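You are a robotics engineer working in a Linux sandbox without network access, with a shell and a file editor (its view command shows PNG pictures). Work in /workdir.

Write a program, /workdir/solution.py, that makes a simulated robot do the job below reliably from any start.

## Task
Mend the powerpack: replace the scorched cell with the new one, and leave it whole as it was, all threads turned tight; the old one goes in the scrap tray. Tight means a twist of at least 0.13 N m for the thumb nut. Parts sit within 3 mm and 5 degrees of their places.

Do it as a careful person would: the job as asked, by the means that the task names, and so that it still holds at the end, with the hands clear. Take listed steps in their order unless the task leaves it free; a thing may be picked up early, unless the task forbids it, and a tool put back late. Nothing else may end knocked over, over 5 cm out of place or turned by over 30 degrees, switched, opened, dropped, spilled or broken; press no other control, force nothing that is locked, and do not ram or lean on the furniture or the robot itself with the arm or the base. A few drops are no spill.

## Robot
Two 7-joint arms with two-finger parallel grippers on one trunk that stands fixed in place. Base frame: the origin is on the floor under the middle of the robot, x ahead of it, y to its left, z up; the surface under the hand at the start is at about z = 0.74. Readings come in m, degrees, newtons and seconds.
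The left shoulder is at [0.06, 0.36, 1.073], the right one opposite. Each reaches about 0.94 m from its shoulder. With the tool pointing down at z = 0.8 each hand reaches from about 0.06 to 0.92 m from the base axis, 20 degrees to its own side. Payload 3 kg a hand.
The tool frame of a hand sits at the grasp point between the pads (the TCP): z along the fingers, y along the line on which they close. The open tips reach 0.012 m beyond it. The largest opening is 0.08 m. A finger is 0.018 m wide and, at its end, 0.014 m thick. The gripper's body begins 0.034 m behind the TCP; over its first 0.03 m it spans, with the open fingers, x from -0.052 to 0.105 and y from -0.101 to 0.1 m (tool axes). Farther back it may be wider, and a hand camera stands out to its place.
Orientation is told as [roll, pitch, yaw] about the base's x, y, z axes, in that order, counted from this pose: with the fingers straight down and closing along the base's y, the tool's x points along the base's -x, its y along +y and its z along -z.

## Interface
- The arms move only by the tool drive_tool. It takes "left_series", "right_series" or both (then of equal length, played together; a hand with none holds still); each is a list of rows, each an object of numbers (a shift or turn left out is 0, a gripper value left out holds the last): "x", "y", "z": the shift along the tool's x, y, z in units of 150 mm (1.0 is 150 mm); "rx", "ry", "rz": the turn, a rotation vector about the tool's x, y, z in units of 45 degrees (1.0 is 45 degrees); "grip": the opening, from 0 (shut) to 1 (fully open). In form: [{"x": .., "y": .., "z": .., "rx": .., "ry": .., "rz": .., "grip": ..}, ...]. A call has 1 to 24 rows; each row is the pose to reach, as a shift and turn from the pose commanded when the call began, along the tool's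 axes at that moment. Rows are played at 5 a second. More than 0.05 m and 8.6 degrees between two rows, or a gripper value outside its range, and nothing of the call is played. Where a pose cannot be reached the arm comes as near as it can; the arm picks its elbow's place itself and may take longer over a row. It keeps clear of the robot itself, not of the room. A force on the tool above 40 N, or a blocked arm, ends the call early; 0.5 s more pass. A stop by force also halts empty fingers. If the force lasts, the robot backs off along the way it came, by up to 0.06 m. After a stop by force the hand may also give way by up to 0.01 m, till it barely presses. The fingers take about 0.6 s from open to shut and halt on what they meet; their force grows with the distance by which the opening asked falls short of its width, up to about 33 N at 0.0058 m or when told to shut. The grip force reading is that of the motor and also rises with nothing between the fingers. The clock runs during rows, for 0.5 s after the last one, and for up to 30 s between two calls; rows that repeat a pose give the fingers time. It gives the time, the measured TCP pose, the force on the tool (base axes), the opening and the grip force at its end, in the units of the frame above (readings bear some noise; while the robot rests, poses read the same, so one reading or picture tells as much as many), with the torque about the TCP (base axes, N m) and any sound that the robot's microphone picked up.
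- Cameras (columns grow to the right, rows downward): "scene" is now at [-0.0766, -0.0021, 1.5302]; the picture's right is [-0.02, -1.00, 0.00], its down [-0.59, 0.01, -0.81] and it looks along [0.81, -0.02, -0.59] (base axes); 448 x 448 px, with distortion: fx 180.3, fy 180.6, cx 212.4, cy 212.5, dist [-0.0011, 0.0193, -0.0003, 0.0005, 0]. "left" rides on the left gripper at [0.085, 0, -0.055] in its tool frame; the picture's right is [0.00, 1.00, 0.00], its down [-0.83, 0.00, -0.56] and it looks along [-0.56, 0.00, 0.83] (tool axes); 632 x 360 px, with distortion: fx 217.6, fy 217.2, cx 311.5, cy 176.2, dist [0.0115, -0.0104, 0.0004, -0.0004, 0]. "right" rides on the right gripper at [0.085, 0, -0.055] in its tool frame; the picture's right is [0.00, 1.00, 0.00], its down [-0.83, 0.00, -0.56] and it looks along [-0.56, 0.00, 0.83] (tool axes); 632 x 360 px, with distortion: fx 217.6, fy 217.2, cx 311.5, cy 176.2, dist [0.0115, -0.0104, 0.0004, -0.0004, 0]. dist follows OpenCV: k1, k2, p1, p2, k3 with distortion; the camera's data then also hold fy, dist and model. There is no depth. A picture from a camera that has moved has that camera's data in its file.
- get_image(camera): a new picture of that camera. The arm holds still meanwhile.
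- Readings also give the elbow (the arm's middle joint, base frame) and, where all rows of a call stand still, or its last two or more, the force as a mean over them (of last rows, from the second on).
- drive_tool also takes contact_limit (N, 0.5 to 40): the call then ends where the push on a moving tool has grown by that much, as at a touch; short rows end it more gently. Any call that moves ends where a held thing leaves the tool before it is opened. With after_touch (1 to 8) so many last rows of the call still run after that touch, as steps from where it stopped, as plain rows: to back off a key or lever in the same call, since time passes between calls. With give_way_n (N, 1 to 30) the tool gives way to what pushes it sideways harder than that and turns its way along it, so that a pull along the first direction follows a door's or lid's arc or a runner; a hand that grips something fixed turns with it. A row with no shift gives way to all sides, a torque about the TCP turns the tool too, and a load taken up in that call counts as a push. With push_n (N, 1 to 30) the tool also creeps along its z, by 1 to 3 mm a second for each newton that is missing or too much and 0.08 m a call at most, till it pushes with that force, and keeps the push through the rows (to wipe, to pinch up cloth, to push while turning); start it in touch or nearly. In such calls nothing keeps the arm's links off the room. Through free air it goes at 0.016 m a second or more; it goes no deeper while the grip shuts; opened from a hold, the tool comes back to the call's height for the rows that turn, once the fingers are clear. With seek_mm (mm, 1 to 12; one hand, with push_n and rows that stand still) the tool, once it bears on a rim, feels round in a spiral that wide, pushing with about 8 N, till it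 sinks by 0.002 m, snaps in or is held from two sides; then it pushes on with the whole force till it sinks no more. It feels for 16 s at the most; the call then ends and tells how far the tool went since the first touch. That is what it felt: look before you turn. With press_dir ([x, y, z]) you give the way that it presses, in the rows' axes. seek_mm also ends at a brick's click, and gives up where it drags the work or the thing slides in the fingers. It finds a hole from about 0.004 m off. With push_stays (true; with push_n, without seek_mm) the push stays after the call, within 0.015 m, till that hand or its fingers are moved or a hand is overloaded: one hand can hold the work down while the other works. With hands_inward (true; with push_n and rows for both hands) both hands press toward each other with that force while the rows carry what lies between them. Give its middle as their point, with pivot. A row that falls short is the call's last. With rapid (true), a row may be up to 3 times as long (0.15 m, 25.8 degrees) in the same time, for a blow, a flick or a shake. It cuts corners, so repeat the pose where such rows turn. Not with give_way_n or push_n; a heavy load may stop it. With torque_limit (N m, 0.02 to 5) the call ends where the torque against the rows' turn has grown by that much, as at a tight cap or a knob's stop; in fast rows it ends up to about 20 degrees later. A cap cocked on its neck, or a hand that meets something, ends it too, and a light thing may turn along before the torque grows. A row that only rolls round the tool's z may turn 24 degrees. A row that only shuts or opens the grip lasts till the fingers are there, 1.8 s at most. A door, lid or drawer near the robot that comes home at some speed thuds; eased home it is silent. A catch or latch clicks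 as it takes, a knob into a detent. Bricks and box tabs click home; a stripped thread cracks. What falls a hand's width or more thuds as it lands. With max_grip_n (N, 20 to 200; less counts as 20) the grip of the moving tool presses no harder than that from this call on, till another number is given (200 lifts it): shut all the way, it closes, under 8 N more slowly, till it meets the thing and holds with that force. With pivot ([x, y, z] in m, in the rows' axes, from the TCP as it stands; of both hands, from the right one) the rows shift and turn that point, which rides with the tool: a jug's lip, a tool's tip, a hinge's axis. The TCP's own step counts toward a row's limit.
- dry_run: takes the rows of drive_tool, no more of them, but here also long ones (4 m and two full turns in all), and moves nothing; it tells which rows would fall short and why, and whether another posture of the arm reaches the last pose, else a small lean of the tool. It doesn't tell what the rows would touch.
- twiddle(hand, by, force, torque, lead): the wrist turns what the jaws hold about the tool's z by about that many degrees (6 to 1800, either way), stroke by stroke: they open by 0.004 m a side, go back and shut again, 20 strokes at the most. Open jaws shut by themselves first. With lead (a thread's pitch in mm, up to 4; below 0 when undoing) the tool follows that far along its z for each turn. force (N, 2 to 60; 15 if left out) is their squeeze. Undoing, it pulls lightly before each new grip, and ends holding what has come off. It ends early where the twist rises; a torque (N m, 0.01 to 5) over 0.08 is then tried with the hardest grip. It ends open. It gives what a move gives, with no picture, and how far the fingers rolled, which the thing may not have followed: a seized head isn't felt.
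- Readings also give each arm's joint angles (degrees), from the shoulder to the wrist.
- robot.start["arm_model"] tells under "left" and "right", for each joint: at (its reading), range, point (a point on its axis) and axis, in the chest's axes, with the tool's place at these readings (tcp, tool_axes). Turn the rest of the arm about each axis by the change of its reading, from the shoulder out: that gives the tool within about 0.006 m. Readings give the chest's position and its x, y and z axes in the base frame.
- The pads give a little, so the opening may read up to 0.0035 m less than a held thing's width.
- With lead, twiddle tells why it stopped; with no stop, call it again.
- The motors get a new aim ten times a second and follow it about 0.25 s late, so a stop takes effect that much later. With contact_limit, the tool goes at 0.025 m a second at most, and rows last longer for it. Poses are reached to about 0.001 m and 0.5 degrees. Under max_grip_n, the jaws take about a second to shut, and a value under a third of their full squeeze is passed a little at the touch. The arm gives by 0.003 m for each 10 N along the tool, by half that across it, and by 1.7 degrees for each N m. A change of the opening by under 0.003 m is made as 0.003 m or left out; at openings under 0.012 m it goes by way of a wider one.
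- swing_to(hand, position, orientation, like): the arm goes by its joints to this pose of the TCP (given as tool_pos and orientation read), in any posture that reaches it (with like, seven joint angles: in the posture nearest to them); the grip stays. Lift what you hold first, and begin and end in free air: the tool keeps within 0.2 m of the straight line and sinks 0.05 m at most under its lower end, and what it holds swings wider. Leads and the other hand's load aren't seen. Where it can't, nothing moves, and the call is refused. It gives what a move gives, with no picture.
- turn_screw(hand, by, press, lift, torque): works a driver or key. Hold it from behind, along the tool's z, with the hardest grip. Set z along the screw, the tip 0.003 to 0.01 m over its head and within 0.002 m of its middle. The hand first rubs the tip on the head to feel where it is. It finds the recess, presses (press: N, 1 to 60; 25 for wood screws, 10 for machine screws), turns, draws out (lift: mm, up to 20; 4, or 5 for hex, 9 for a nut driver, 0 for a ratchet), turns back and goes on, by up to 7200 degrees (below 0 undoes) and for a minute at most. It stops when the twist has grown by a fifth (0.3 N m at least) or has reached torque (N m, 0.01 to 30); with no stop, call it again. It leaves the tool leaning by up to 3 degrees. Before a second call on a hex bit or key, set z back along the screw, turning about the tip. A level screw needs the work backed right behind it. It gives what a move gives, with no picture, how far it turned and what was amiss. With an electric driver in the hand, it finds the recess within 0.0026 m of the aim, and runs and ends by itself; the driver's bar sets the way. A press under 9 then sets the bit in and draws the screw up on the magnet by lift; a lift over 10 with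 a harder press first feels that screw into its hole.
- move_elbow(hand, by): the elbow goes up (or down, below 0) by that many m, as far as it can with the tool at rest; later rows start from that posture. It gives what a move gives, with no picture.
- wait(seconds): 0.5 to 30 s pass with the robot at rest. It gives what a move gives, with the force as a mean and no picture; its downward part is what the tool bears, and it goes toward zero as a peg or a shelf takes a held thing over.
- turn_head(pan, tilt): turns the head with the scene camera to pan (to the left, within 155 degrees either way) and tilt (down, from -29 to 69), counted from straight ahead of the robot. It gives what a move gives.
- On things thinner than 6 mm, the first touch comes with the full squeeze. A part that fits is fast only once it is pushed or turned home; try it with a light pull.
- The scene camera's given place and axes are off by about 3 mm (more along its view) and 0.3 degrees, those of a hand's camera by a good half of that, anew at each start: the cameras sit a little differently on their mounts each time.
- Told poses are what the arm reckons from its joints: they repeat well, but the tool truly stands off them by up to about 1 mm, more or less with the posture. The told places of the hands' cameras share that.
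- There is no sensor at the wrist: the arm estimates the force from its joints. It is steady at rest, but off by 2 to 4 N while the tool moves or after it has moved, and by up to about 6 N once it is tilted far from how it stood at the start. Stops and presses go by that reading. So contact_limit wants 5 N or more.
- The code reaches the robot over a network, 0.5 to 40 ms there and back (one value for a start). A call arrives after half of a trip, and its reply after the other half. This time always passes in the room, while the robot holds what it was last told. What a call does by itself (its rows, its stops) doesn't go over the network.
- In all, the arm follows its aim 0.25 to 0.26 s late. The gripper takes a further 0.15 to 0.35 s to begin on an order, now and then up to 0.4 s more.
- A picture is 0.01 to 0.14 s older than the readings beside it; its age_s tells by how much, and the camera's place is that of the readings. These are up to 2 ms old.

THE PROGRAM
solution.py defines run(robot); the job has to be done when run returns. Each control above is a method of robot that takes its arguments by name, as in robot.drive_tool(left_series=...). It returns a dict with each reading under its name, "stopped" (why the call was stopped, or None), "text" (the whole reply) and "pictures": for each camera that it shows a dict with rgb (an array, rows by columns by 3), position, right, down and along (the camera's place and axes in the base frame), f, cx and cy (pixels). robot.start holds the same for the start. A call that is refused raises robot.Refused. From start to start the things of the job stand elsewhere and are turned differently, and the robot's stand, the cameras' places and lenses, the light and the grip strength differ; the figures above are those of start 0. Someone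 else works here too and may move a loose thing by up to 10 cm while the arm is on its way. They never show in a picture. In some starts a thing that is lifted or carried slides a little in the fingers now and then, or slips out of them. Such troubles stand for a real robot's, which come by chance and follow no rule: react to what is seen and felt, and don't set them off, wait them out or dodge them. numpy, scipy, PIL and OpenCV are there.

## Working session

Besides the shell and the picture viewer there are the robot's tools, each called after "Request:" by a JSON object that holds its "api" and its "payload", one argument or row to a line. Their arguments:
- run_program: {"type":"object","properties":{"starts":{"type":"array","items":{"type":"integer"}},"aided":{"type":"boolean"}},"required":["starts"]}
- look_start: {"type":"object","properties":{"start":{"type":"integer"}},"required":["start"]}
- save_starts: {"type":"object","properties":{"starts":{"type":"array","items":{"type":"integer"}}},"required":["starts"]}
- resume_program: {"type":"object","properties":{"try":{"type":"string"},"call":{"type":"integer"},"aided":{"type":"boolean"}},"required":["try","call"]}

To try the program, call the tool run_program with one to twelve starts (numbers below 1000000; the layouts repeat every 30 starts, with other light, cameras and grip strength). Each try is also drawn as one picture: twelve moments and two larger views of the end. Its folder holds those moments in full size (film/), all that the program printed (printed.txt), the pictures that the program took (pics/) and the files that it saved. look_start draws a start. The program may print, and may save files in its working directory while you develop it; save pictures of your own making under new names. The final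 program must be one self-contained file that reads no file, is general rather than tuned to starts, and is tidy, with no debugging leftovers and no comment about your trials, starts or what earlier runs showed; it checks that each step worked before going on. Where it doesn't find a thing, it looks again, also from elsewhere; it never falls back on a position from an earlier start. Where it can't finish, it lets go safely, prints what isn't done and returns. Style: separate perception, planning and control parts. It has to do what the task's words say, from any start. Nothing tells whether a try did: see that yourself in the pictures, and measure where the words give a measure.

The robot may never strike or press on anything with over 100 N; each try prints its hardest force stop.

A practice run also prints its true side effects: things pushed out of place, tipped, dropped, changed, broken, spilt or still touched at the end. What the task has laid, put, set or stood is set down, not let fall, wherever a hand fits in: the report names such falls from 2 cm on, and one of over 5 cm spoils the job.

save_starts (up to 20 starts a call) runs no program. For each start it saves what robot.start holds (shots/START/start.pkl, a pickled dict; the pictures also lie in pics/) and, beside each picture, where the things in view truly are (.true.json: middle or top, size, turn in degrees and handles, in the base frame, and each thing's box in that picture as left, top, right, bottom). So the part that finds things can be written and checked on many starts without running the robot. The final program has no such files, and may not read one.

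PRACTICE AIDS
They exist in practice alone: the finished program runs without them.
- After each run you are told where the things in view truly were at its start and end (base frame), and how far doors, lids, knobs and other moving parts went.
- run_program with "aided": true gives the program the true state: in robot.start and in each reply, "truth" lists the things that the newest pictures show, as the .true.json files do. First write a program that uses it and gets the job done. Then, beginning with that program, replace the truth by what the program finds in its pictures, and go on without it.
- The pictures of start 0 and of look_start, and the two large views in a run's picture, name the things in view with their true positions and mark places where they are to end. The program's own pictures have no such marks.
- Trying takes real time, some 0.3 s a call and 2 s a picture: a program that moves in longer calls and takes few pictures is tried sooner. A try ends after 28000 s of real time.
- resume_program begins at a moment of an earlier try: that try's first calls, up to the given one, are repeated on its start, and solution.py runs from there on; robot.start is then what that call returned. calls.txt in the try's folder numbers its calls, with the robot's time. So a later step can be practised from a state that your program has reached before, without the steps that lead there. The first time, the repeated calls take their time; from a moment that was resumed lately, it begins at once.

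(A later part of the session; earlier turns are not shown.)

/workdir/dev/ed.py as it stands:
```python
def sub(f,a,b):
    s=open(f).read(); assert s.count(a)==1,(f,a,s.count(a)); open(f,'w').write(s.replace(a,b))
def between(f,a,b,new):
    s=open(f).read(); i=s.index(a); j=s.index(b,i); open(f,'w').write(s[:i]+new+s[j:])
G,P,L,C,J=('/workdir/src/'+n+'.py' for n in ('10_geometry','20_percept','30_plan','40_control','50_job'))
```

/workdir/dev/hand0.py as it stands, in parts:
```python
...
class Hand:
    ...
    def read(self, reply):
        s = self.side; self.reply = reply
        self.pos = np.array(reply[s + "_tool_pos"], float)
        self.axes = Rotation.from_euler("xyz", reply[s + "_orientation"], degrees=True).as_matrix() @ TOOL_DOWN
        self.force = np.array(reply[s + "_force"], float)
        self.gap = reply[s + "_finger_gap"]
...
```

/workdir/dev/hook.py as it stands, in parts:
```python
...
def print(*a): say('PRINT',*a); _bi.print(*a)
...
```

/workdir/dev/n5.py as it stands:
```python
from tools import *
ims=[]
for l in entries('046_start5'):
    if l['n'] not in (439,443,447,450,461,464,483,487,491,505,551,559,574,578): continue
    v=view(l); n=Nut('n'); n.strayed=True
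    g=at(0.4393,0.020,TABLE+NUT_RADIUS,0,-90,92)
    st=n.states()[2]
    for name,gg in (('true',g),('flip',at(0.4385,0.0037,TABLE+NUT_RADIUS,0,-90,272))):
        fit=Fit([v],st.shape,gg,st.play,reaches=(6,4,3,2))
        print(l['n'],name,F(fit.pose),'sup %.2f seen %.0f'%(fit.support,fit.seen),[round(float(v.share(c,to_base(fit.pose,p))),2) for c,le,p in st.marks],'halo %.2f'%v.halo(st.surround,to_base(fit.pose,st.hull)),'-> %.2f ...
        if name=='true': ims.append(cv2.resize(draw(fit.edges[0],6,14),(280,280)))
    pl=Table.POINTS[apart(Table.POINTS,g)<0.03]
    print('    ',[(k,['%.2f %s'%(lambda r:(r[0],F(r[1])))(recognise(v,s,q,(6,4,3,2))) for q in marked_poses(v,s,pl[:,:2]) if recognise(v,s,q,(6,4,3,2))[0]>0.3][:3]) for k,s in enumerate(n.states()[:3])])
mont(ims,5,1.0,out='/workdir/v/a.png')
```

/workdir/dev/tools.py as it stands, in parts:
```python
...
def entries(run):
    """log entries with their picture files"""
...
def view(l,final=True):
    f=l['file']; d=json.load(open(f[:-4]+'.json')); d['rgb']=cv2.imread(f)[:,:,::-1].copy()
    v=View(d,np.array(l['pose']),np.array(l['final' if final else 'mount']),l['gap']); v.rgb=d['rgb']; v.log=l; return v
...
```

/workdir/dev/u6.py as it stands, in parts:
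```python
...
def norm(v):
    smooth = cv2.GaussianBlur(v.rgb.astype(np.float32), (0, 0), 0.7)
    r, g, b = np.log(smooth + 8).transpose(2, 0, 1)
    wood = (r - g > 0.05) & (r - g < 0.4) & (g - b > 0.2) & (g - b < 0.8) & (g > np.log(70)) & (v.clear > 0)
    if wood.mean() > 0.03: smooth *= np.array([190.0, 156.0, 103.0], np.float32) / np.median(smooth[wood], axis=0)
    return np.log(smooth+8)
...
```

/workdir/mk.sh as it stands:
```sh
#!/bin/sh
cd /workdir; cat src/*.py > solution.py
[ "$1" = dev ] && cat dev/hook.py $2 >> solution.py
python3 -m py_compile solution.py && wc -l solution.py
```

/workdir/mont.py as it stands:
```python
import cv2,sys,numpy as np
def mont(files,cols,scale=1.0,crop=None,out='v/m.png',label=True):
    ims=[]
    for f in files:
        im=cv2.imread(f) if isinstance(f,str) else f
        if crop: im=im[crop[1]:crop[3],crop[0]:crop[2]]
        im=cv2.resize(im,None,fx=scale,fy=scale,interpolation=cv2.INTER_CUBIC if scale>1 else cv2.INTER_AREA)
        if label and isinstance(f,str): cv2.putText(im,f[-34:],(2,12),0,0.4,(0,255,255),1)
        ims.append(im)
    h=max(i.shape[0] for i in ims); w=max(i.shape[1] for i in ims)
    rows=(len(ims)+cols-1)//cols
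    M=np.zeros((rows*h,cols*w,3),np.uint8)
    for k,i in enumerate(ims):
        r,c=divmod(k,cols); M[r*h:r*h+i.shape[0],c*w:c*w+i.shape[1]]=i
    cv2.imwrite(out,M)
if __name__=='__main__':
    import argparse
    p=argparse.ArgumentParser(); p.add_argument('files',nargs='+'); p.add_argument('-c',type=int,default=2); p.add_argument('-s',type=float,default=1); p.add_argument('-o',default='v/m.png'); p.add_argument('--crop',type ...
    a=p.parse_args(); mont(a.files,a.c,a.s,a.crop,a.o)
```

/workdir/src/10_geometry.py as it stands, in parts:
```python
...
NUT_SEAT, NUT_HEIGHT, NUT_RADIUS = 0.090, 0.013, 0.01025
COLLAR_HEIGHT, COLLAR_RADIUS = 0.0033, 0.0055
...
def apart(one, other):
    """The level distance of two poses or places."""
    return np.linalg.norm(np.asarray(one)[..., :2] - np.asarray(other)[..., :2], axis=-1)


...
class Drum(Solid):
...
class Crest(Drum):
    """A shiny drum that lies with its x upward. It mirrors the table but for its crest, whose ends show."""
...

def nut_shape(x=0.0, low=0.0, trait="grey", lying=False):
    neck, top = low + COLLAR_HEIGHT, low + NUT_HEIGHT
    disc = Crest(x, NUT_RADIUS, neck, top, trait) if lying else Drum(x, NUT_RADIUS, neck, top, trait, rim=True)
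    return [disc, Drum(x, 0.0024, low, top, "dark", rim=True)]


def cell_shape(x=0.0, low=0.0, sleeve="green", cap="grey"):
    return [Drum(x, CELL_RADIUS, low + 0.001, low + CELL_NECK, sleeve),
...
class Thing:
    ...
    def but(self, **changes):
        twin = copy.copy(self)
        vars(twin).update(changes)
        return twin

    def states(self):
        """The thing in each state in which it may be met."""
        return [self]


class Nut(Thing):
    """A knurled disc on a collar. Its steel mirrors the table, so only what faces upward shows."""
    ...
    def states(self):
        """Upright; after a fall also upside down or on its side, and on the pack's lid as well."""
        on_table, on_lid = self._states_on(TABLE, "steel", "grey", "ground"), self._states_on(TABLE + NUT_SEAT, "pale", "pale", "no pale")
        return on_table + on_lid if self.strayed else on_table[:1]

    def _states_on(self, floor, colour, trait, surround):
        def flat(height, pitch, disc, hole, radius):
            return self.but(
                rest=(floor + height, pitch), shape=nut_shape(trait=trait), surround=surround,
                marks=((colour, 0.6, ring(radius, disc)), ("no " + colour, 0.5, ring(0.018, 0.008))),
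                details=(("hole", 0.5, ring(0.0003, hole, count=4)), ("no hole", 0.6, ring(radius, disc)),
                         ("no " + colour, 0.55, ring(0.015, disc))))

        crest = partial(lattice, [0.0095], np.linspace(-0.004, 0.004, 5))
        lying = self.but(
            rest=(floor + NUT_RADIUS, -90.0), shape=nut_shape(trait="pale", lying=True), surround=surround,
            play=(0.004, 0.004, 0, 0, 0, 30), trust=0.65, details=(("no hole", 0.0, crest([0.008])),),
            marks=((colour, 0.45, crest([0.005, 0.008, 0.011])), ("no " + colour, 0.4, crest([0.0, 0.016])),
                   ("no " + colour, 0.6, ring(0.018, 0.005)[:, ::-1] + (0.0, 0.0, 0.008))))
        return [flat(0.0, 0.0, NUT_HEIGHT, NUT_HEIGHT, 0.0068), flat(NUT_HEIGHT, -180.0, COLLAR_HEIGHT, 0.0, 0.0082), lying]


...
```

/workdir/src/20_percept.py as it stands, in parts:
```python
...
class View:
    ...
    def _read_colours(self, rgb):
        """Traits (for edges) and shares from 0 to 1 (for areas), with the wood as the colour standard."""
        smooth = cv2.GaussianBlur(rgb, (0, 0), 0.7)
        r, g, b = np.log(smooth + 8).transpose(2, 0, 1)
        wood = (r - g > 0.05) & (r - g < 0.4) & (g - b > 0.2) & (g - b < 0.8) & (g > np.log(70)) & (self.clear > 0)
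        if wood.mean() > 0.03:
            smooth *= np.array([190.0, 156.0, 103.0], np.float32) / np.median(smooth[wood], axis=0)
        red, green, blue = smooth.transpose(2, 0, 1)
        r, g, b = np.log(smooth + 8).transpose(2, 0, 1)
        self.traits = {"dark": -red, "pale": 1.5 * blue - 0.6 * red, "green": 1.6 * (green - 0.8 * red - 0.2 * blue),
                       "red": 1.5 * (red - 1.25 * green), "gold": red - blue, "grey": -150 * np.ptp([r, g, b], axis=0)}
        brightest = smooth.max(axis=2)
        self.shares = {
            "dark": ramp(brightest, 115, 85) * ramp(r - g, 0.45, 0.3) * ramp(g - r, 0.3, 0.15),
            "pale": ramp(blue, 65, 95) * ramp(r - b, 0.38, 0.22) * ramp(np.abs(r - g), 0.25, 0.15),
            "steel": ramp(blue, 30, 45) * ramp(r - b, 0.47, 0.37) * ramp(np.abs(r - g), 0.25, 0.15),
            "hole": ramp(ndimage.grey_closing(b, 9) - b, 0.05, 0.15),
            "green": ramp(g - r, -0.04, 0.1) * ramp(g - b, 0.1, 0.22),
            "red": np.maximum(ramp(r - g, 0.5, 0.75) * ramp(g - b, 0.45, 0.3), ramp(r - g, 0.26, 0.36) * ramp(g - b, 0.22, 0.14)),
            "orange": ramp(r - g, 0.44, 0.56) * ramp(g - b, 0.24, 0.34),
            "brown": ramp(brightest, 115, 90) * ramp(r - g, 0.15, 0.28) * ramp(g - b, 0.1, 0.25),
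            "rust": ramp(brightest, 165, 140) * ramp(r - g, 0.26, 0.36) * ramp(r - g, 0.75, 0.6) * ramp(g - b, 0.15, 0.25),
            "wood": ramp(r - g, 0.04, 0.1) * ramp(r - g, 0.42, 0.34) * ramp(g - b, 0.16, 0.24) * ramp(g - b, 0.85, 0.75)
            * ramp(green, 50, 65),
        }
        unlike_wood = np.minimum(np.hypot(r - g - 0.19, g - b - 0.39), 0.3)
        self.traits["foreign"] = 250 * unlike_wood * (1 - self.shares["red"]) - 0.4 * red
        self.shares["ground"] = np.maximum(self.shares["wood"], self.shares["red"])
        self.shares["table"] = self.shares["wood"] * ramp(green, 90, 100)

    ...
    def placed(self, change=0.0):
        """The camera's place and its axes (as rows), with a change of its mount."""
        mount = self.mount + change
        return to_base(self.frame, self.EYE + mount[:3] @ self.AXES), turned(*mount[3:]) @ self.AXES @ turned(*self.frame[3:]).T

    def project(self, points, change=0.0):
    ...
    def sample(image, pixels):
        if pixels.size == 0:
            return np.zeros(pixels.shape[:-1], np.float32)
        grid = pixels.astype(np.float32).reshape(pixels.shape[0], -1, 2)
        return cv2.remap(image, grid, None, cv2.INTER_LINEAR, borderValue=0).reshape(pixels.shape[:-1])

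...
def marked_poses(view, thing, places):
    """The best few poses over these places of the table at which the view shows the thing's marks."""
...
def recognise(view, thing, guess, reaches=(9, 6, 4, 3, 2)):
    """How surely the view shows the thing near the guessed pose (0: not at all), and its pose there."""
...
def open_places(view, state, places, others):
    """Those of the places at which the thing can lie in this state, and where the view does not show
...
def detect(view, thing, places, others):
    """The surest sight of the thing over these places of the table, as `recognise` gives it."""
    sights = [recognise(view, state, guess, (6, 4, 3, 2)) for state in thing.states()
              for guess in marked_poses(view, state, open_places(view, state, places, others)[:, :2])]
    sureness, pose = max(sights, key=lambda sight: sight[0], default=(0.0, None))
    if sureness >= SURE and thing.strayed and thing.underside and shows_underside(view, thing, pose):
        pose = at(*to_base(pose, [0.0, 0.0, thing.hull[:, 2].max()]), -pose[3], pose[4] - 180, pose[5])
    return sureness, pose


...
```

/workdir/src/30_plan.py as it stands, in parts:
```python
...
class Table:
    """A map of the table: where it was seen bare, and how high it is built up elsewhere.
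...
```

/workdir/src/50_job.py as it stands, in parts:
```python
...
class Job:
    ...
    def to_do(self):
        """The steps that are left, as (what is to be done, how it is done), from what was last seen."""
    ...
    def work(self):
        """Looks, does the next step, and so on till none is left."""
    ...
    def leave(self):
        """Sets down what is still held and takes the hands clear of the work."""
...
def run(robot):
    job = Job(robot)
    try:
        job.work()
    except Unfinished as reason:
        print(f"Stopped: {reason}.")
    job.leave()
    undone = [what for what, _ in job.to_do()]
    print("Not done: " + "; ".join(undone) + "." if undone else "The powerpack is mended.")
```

View /workdir/v/a.png

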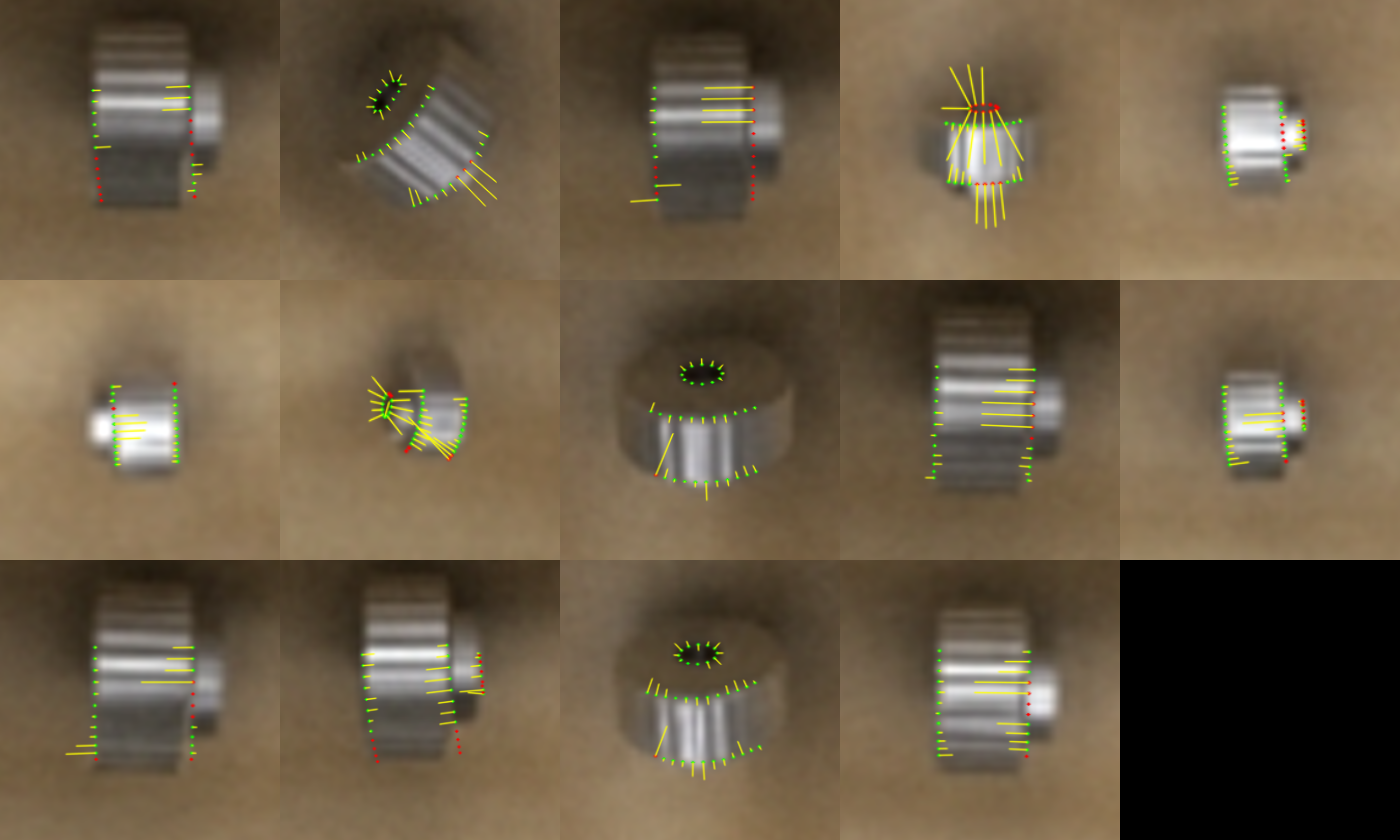

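```bash
cd /workdir && cp -r src old/src8 && cd dev && cat n4.py | head -40; python3 - <<'E'
from ed import *
sub(G,'''def nut_shape(x=0.0, low=0.0, trait="grey", lying=False):
    neck, top = low + COLLAR_HEIGHT, low + NUT_HEIGHT
    disc = Crest(x, NUT_RADIUS, neck, top, trait) if lying else Drum(x, NUT_RADIUS, neck, top, trait, rim=True)
    return [disc, Drum(x, 0.0024, low, top, "dark", rim=True)]
''','''def nut_shape(x=0.0, low=0.0, trait="grey", lying=False):
    neck, top = low + COLLAR_HEIGHT, low + NUT_HEIGHT
    hole = Drum(x, 0.0024, low, top, "dark", rim=True)
    if lying:
        return [Crest(x, NUT_RADIUS, neck, top, trait), Crest(x, COLLAR_RADIUS, low, top - 0.002, trait), hole]
    return [Drum(x, NUT_RADIUS, neck, top, trait, rim=True), hole]
''')
E
python3 n5.py | cut -c1-220
```

```text
from tools import *
import pickle
rows=pickle.load(open('/tmp/n1.pkl','rb')); E={}; last=None
for x in sorted(rows,key=lambda x:(x[2]>110 or x[2]<70,x[0],x[1])):
    side=70<x[2]<110
    if x[4]>(0.5 if side else 0.16): continue
    if x[0] not in E: E[x[0]]={l['n']:l for l in entries(x[0])}
    v=view(E[x[0]][x[1]])
    nut=Nut('n'); nut.strayed=True; pl=Table.POINTS[apart(Table.POINTS,x[6])<0.03][:,:2]; st=nut.states()[2]
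    out=[]
    for tr in ('grey','pale'):
        st.shape=nut_shape(trait=tr,lying=True)
        s=max([recognise(v,st,g,(4,3,2)) for g in marked_poses(v,st,pl)],key=lambda s:s[0],default=(0,None))
        out.append('-' if s[1] is None else '%.2f %.0fmm %3.0f'%(s[0],apart(st.but(pose=s[1]).middle,x[6])*1e3,s[1][5]%360))
    if last!=(x[0],x[2]): print('\n',x[0],x[2])
    last=(x[0],x[2]); print('#%d d%.2f'%(x[1],x[4]),' | '.join(out),end='   ;  ')
439 true [440.6 20.5 750.2 | 0.0 -90.0 96.2] sup 0.57 seen 29 [0.88, 0.88, 1.0] halo 0.78 -> 0.33
439 flip [436.5 6.6 750.2 | 0.0 -90.0 295.1] sup 0.29 seen 40 [1.0, 0.75, 1.0] halo 0.81 -> 0.17
     [(0, []), (1, ['0.40 [443.9 10.4 753.0 | 0.0 -180.0 0.0]']), (2, ['0.34 [440.2 20.4 750.2 | 0.0 -90.0 95.5]'])]
443 true [440.6 20.0 750.2 | 0.0 -90.0 88.6] sup 0.89 seen 42 [1.0, 0.97, 1.0] halo 0.98 -> 0.58
443 flip [440.3 4.4 750.2 | 0.0 -90.0 275.7] sup 0.49 seen 39 [1.0, 0.99, 1.0] halo 0.99 -> 0.31
     [(0, []), (1, []), (2, ['0.56 [440.9 20.0 750.2 | 0.0 -90.0 87.7]', '0.31 [440.7 4.4 750.2 | 0.0 -90.0 274.3]', '0.59 [440.1 20.0 750.2 | 0.0 -90.0 90.1]'])]
447 true [440.2 19.7 750.2 | 0.0 -90.0 87.0] sup 0.40 seen 29 [1.0, 0.89, 1.0] halo 0.74 -> 0.23
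447 flip [436.1 6.5 750.2 | 0.0 -90.0 295.7] sup 0.34 seen 40 [1.0, 0.67, 1.0] halo 0.79 -> 0.19
     [(0, []), (1, []), (2, [])]
450 true [439.4 19.9 750.2 | 0.0 -90.0 90.8] sup 0.63 seen 29 [1.0, 0.7, 1.0] halo 1.00 -> 0.41
450 flip [438.5 3.6 750.2 | 0.0 -90.0 277.1] sup 0.48 seen 30 [1.0, 0.73, 1.0] halo 0.99 -> 0.31
     [(0, []), (1, []), (2, ['0.33 [434.6 19.4 750.2 | 0.0 -90.0 99.9]', '0.39 [441.6 19.9 750.2 | 0.0 -90.0 86.9]', '0.36 [434.2 19.0 750.2 | 0.0 -90.0 137.1]'])]
461 true [439.3 19.6 750.2 | 0.0 -90.0 93.5] sup 0.74 seen 30 [1.0, 0.47, 0.99] halo 1.00 -> 0.48
461 flip [437.5 5.1 750.2 | 0.0 -90.0 298.8] sup 0.53 seen 29 [1.0, 0.5, 1.0] halo 0.97 -> 0.34
     [(0, []), (1, []), (2, ['0.32 [437.8 5.0 750.2 | 0.0 -90.0 302.3]', '0.31 [443.8 19.7 750.2 | 0.0 -90.0 94.0]', '0.32 [434.7 3.0 750.2 | 0.0 -90.0 274.4]'])]
464 true [439.3 19.8 750.2 | 0.0 -90.0 92.2] sup 0.91 seen 23 [1.0, 0.53, 1.0] halo 1.00 -> 0.59
464 flip [438.6 3.3 750.2 | 0.0 -90.0 274.1] sup 0.74 seen 23 [1.0, 0.7, 1.0] halo 0.98 -> 0.47
     [(0, []), (1, []), (2, ['0.46 [434.0 19.3 750.2 | 0.0 -90.0 95.3]', '0.43 [438.5 3.1 750.2 | 0.0 -90.0 279.4]', '0.33 [437.4 6.4 750.2 | 0.0 -90.0 230.8]'])]
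483 true [438.1 20.5 750.2 | 0.0 -90.0 78.1] sup 0.89 seen 24 [0.89, 0.75, 1.0] halo 1.00 -> 0.58
483 flip [438.5 4.1 750.2 | 0.0 -90.0 268.3] sup 0.73 seen 23 [1.0, 0.65, 1.0] halo 1.00 -> 0.47
     [(0, []), (1, []), (2, ['0.44 [436.0 18.8 750.2 | 0.0 -90.0 135.2]', '0.46 [445.5 5.6 750.2 | 0.0 -90.0 315.4]', '0.48 [434.0 16.3 750.2 | 0.0 -90.0 144.1]'])]
487 true [439.6 20.3 750.2 | 0.0 -90.0 92.2] sup 0.97 seen 38 [1.0, 1.0, 1.0] halo 1.00 -> 0.63
487 flip [440.4 4.1 750.2 | 0.0 -90.0 270.6] sup 0.53 seen 40 [1.0, 1.0, 1.0] halo 1.00 -> 0.34
     [(0, []), (1, []), (2, ['0.63 [439.8 20.3 750.2 | 0.0 -90.0 91.5]', '0.63 [439.3 20.3 750.2 | 0.0 -90.0 93.4]', '0.34 [440.7 4.1 750.2 | 0.0 -90.0 268.2]'])]
491 true [440.8 19.8 750.2 | 0.0 -90.0 90.9] sup 0.71 seen 29 [1.0, 0.86, 1.0] halo 0.74 -> 0.39
491 flip [438.8 3.5 750.2 | 0.0 -90.0 270.5] sup 0.54 seen 29 [1.0, 0.71, 1.0] halo 0.67 -> 0.29
     [(0, []), (1, []), (2, ['0.32 [442.5 19.7 750.2 | 0.0 -90.0 88.9]', '0.30 [436.0 3.5 750.2 | 0.0 -90.0 273.1]', '0.40 [440.6 19.8 750.2 | 0.0 -90.0 91.3]'])]
505 true [439.3 19.8 750.2 | 0.0 -90.0 92.7] sup 0.80 seen 30 [1.0, 0.45, 0.99] halo 1.00 -> 0.52
505 flip [438.1 3.6 750.2 | 0.0 -90.0 274.8] sup 0.63 seen 30 [1.0, 0.36, 0.99] halo 0.98 -> 0.00
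     [(0, []), (1, []), (2, ['0.34 [444.0 19.6 750.2 | 0.0 -90.0 91.1]', '0.44 [441.1 19.9 750.2 | 0.0 -90.0 94.7]', '0.33 [447.6 5.4 750.2 | 0.0 -90.0 289.7]'])]
551 true [441.0 20.3 750.2 | 0.0 -90.0 93.4] sup 0.65 seen 29 [0.84, 0.93, 1.0] halo 0.73 -> 0.36
551 flip [439.4 3.9 750.2 | 0.0 -90.0 273.3] sup 0.58 seen 29 [1.0, 0.71, 1.0] halo 0.66 -> 0.31
     [(0, []), (1, ['0.40 [443.6 11.0 753.0 | 0.0 -180.0 0.0]']), (2, ['0.31 [442.4 20.3 750.2 | 0.0 -90.0 92.2]'])]
559 true [441.4 20.7 750.2 | 0.0 -90.0 97.3] sup 0.59 seen 38 [0.76, 0.94, 1.0] halo 0.75 -> 0.33
559 flip [440.2 4.3 750.2 | 0.0 -90.0 275.7] sup 0.59 seen 39 [1.0, 0.77, 1.0] halo 0.66 -> 0.31
     [(0, []), (1, []), (2, ['0.33 [442.0 20.9 750.2 | 0.0 -90.0 98.7]', '0.41 [439.9 14.1 750.2 | 0.0 -90.0 7.2]'])]
574 true [439.3 20.0 750.2 | 0.0 -90.0 93.6] sup 0.96 seen 40 [1.0, 1.0, 1.0] halo 1.00 -> 0.63
574 flip [440.1 3.7 750.2 | 0.0 -90.0 274.6] sup 0.59 seen 41 [1.0, 1.0, 1.0] halo 1.00 -> 0.39
     [(0, []), (1, []), (2, ['0.63 [439.7 20.0 750.2 | 0.0 -90.0 91.7]', '0.64 [439.2 20.0 750.2 | 0.0 -90.0 93.9]', '0.37 [440.5 3.7 750.2 | 0.0 -90.0 271.8]'])]
578 true [440.1 20.0 750.2 | 0.0 -90.0 91.5] sup 0.83 seen 29 [1.0, 0.76, 1.0] halo 0.95 -> 0.52
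578 flip [438.8 3.7 750.2 | 0.0 -90.0 272.1] sup 0.63 seen 29 [1.0, 0.66, 1.0] halo 0.92 -> 0.39
     [(0, []), (1, ['0.46 [442.3 10.7 753.0 | 0.0 -180.0 0.0]']), (2, ['0.37 [442.4 19.9 750.2 | 0.0 -90.0 89.4]', '0.30 [434.8 3.7 750.2 | 0.0 -90.0 274.8]', '0.34 [444.8 15.0 750.2 | 0.0 -90.0 31.0]'])]
```

View /workdir/v/a.png

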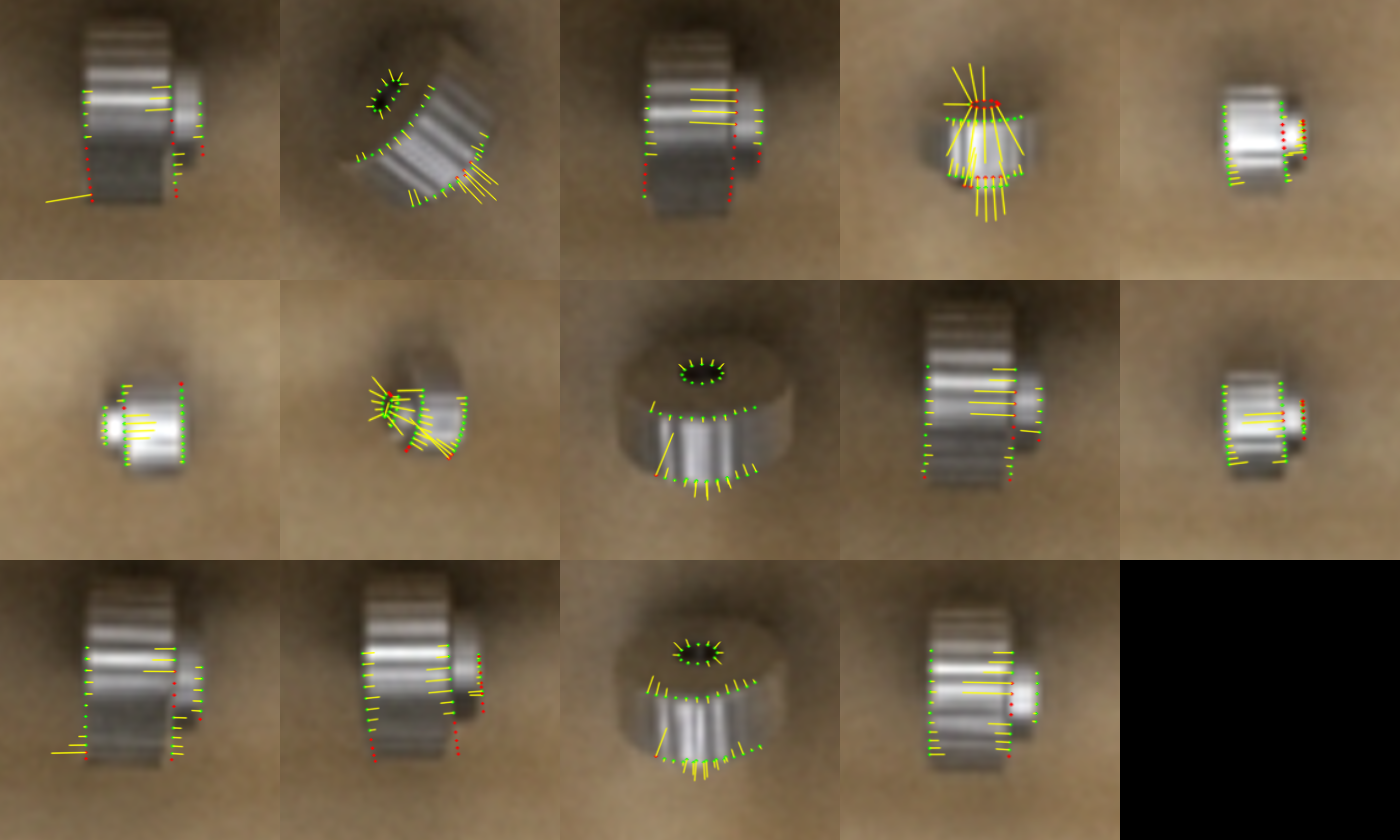

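```bash
cd /workdir/dev && cat > n6.py <<'E'
from tools import *
import collections,pickle
from multiprocessing import Pool
def job(r):
    rows=[]
    try: E=entries(r)
    except Exception: return rows
    for l in E:
        ts=[t for t in l['truth'] or [] if t['name']=='thumb nut' and 'centre' in t and t['centre'][2]<0.7525 and (t['tilt']>5 or l['n']%16==0)]
        if not ts or l['held']: continue
        v=view(l)
        for t in ts:
            c=np.array(t['centre']); u=v.project(c[None])[0]; d=np.linalg.norm(v.placed()[0]-c)
            if not v.sample(v.clear,u[None])[0]>0.9 or d>0.32: continue
            nut=Nut('n'); nut.strayed=True; pl=Table.POINTS[apart(Table.POINTS,c)<0.03][:,:2]; S=nut.states(); out=[]
            v.traits['m1']=0.5*(v.traits['grey']+v.traits['pale']); v.traits['m2']=v.traits['grey']+0.5*v.traits['pale']; v.traits['m3']=0.5*v.traits['grey']+v.traits['pale']
            G=marked_poses(v,S[2],pl)
            for st in S[:2]:
                out.append(max([recognise(v,st,g,(6,4,3,2))[0] for g in marked_poses(v,st,pl)],default=0))
            for tr in ('pale','grey','m1','m2','m3'):
                st=S[2].but(shape=nut_shape(trait=tr,lying=True))
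                s=max([recognise(v,st,g,(6,4,3,2)) for g in G],key=lambda s:s[0],default=(0,None))
                out.append((float(s[0]),None if s[1] is None else float(apart(st.but(pose=s[1]).middle,c))*1e3,None if s[1] is None else s[1][5]%360))
            rows.append((os.path.basename(r),l['n'],t['tilt'],t['yaw'],d,out,c))
    return rows
rs=[r for r in sorted(glob.glob('/workdir/runs/0[34]*')) if os.path.exists(r+'/log.json') and '"tilt": 9' in open(r+'/log.json').read()]
rows=sum(Pool(os.cpu_count()).map(job,rs,1),[])
pickle.dump(rows,open('/tmp/n6.pkl','wb'))
for k,(a,b) in dict(up=(0,10),side=(70,110),down=(170,181)).items():
    for near in (1,0):
        Q=[x for x in rows if a<=x[2]<b and (x[4]<0.2)==near]
        if Q: print(k,'near' if near else 'far',len(Q),'up %.2f down %.2f'%tuple(np.mean([x[5][:2] for x in Q],0)),*['| %s %.2f ok %d'%(n,np.mean([x[5][2+i][0] for x in Q]),sum(x[5][2+i][0]>max(0.4,*x[5][:2]) for x in Q)) for i,n in enumerate(('pale','grey','m1','m2','m3'))])
E
nproc; time python3 n6.py
```

```text
2
up near 1 up 0.99 down 0.67 | pale 0.30 ok 0 | grey 0.33 ok 0 | m1 0.33 ok 0 | m2 0.33 ok 0 | m3 0.33 ok 0
up far 10 up 0.72 down 0.64 | pale 0.27 ok 0 | grey 0.30 ok 0 | m1 0.27 ok 0 | m2 0.28 ok 0 | m3 0.29 ok 0
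side near 23 up 0.05 down 0.07 | pale 0.51 ok 18 | grey 0.48 ok 19 | m1 0.51 ok 19 | m2 0.54 ok 21 | m3 0.53 ok 20
side far 51 up 0.06 down 0.02 | pale 0.41 ok 31 | grey 0.37 ok 17 | m1 0.41 ok 32 | m2 0.42 ok 32 | m3 0.42 ok 33
down near 11 up 0.67 down 0.75 | pale 0.30 ok 0 | grey 0.31 ok 0 | m1 0.30 ok 0 | m2 0.30 ok 0 | m3 0.31 ok 0
down far 76 up 0.59 down 0.75 | pale 0.27 ok 0 | grey 0.25 ok 0 | m1 0.26 ok 0 | m2 0.27 ok 0 | m3 0.28 ok 0
real	2m13.267s
user	3m56.721s
sys	0m0.523s
```

```bash
cd /workdir/dev && python3 - <<'E'
from ed import *
sub(G,'''shape=nut_shape(trait="pale", lying=True)''','''shape=nut_shape(trait="shiny", lying=True)''')
sub(P,'''        brightest = smooth.max(axis=2)
''','''        self.traits["shiny"] = self.traits["grey"] + self.traits["pale"] / 2
        brightest = smooth.max(axis=2)
''')
sub(P,'''    """The surest sight of the thing over these places of the table, as `recognise` gives it."""
    sights = [recognise(view, state, guess, (6, 4, 3, 2)) for state in thing.states()
              for guess in marked_poses(view, state, open_places(view, state, places, others)[:, :2])]
''','''    """The surest sight of the thing over these places of the table, as `recognise` gives it."""
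    sights = []
    for state in thing.states():
        guesses = marked_poses(view, state, open_places(view, state, places, others)[:, :2])
        if guesses and thing.pose is not None and not thing.lost and np.allclose(thing.pose[[2, 4]], state.rest):
            guesses.append(thing.pose)
        sights += [recognise(view, state, guess, (6, 4, 3, 2)) for guess in guesses]
''')
E
grep -n "pose is None\|pose is not None" ../src/50_job.py
```

```text
35:        fallen = [thing for thing in self.loose if thing.strayed and not thing.lost and thing.pose is not None]
84:        scrapped = thing is self.old and self.tray.pose is not None and self.tray.contains(thing, thing.pose)
115:        if len(scorched) == 1 and self.old.pose is None:
117:        elif self.old.pose is not None and not scorched:
146:        if self.frame.pose is not None:
222:        self.account_for(self.frame, pack.frame or pack.lid or (self.frame.pose is None and self.lid_is_raised()))
237:        elif thing.pose is None or thing.lost:
238:            thing.strayed = thing.strayed or thing is not self.tray and (thing.pose is not None or thing is not self.new)
247:        if self.pack.pose is None:
269:        former = [pose for pose in (self.pack.pose, self.home) if pose is not None]
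304:        if pose is None:
306:        if not thing.period and self.tray.pose is not None and self.tray.contains(thing, pose):
309:        if thing.period and thing.pose is not None and not pose[3:5].any():
498:        on_frame = thing is self.lid and self.frame.pose is None and abs(over - FRAME_HEIGHT) < 0.003
```

```bash
cd /workdir/dev && python3 - <<'E'
from ed import *
sub(J,'''            thing.strayed = thing.strayed or thing is not self.tray and (thing.pose is not None or thing is not self.new)
''','''            untouched = thing is self.tray or (thing is self.new and thing.pose is None)
            thing.strayed = thing.strayed or not untouched
''')
sub(J,'''    try:
        job.work()
    except Unfinished as reason:
        print(f"Stopped: {reason}.")
    job.leave()
    undone = [what for what, _ in job.to_do()]
''','''    try:
        job.work()
    except Unfinished as reason:
        print(f"Stopped: {reason}.")
    finally:
        job.leave()
    undone = [what for what, _ in job.to_do()]
''')
E
cd .. && ./mk.sh dev
```

```text
1828 solution.py
```

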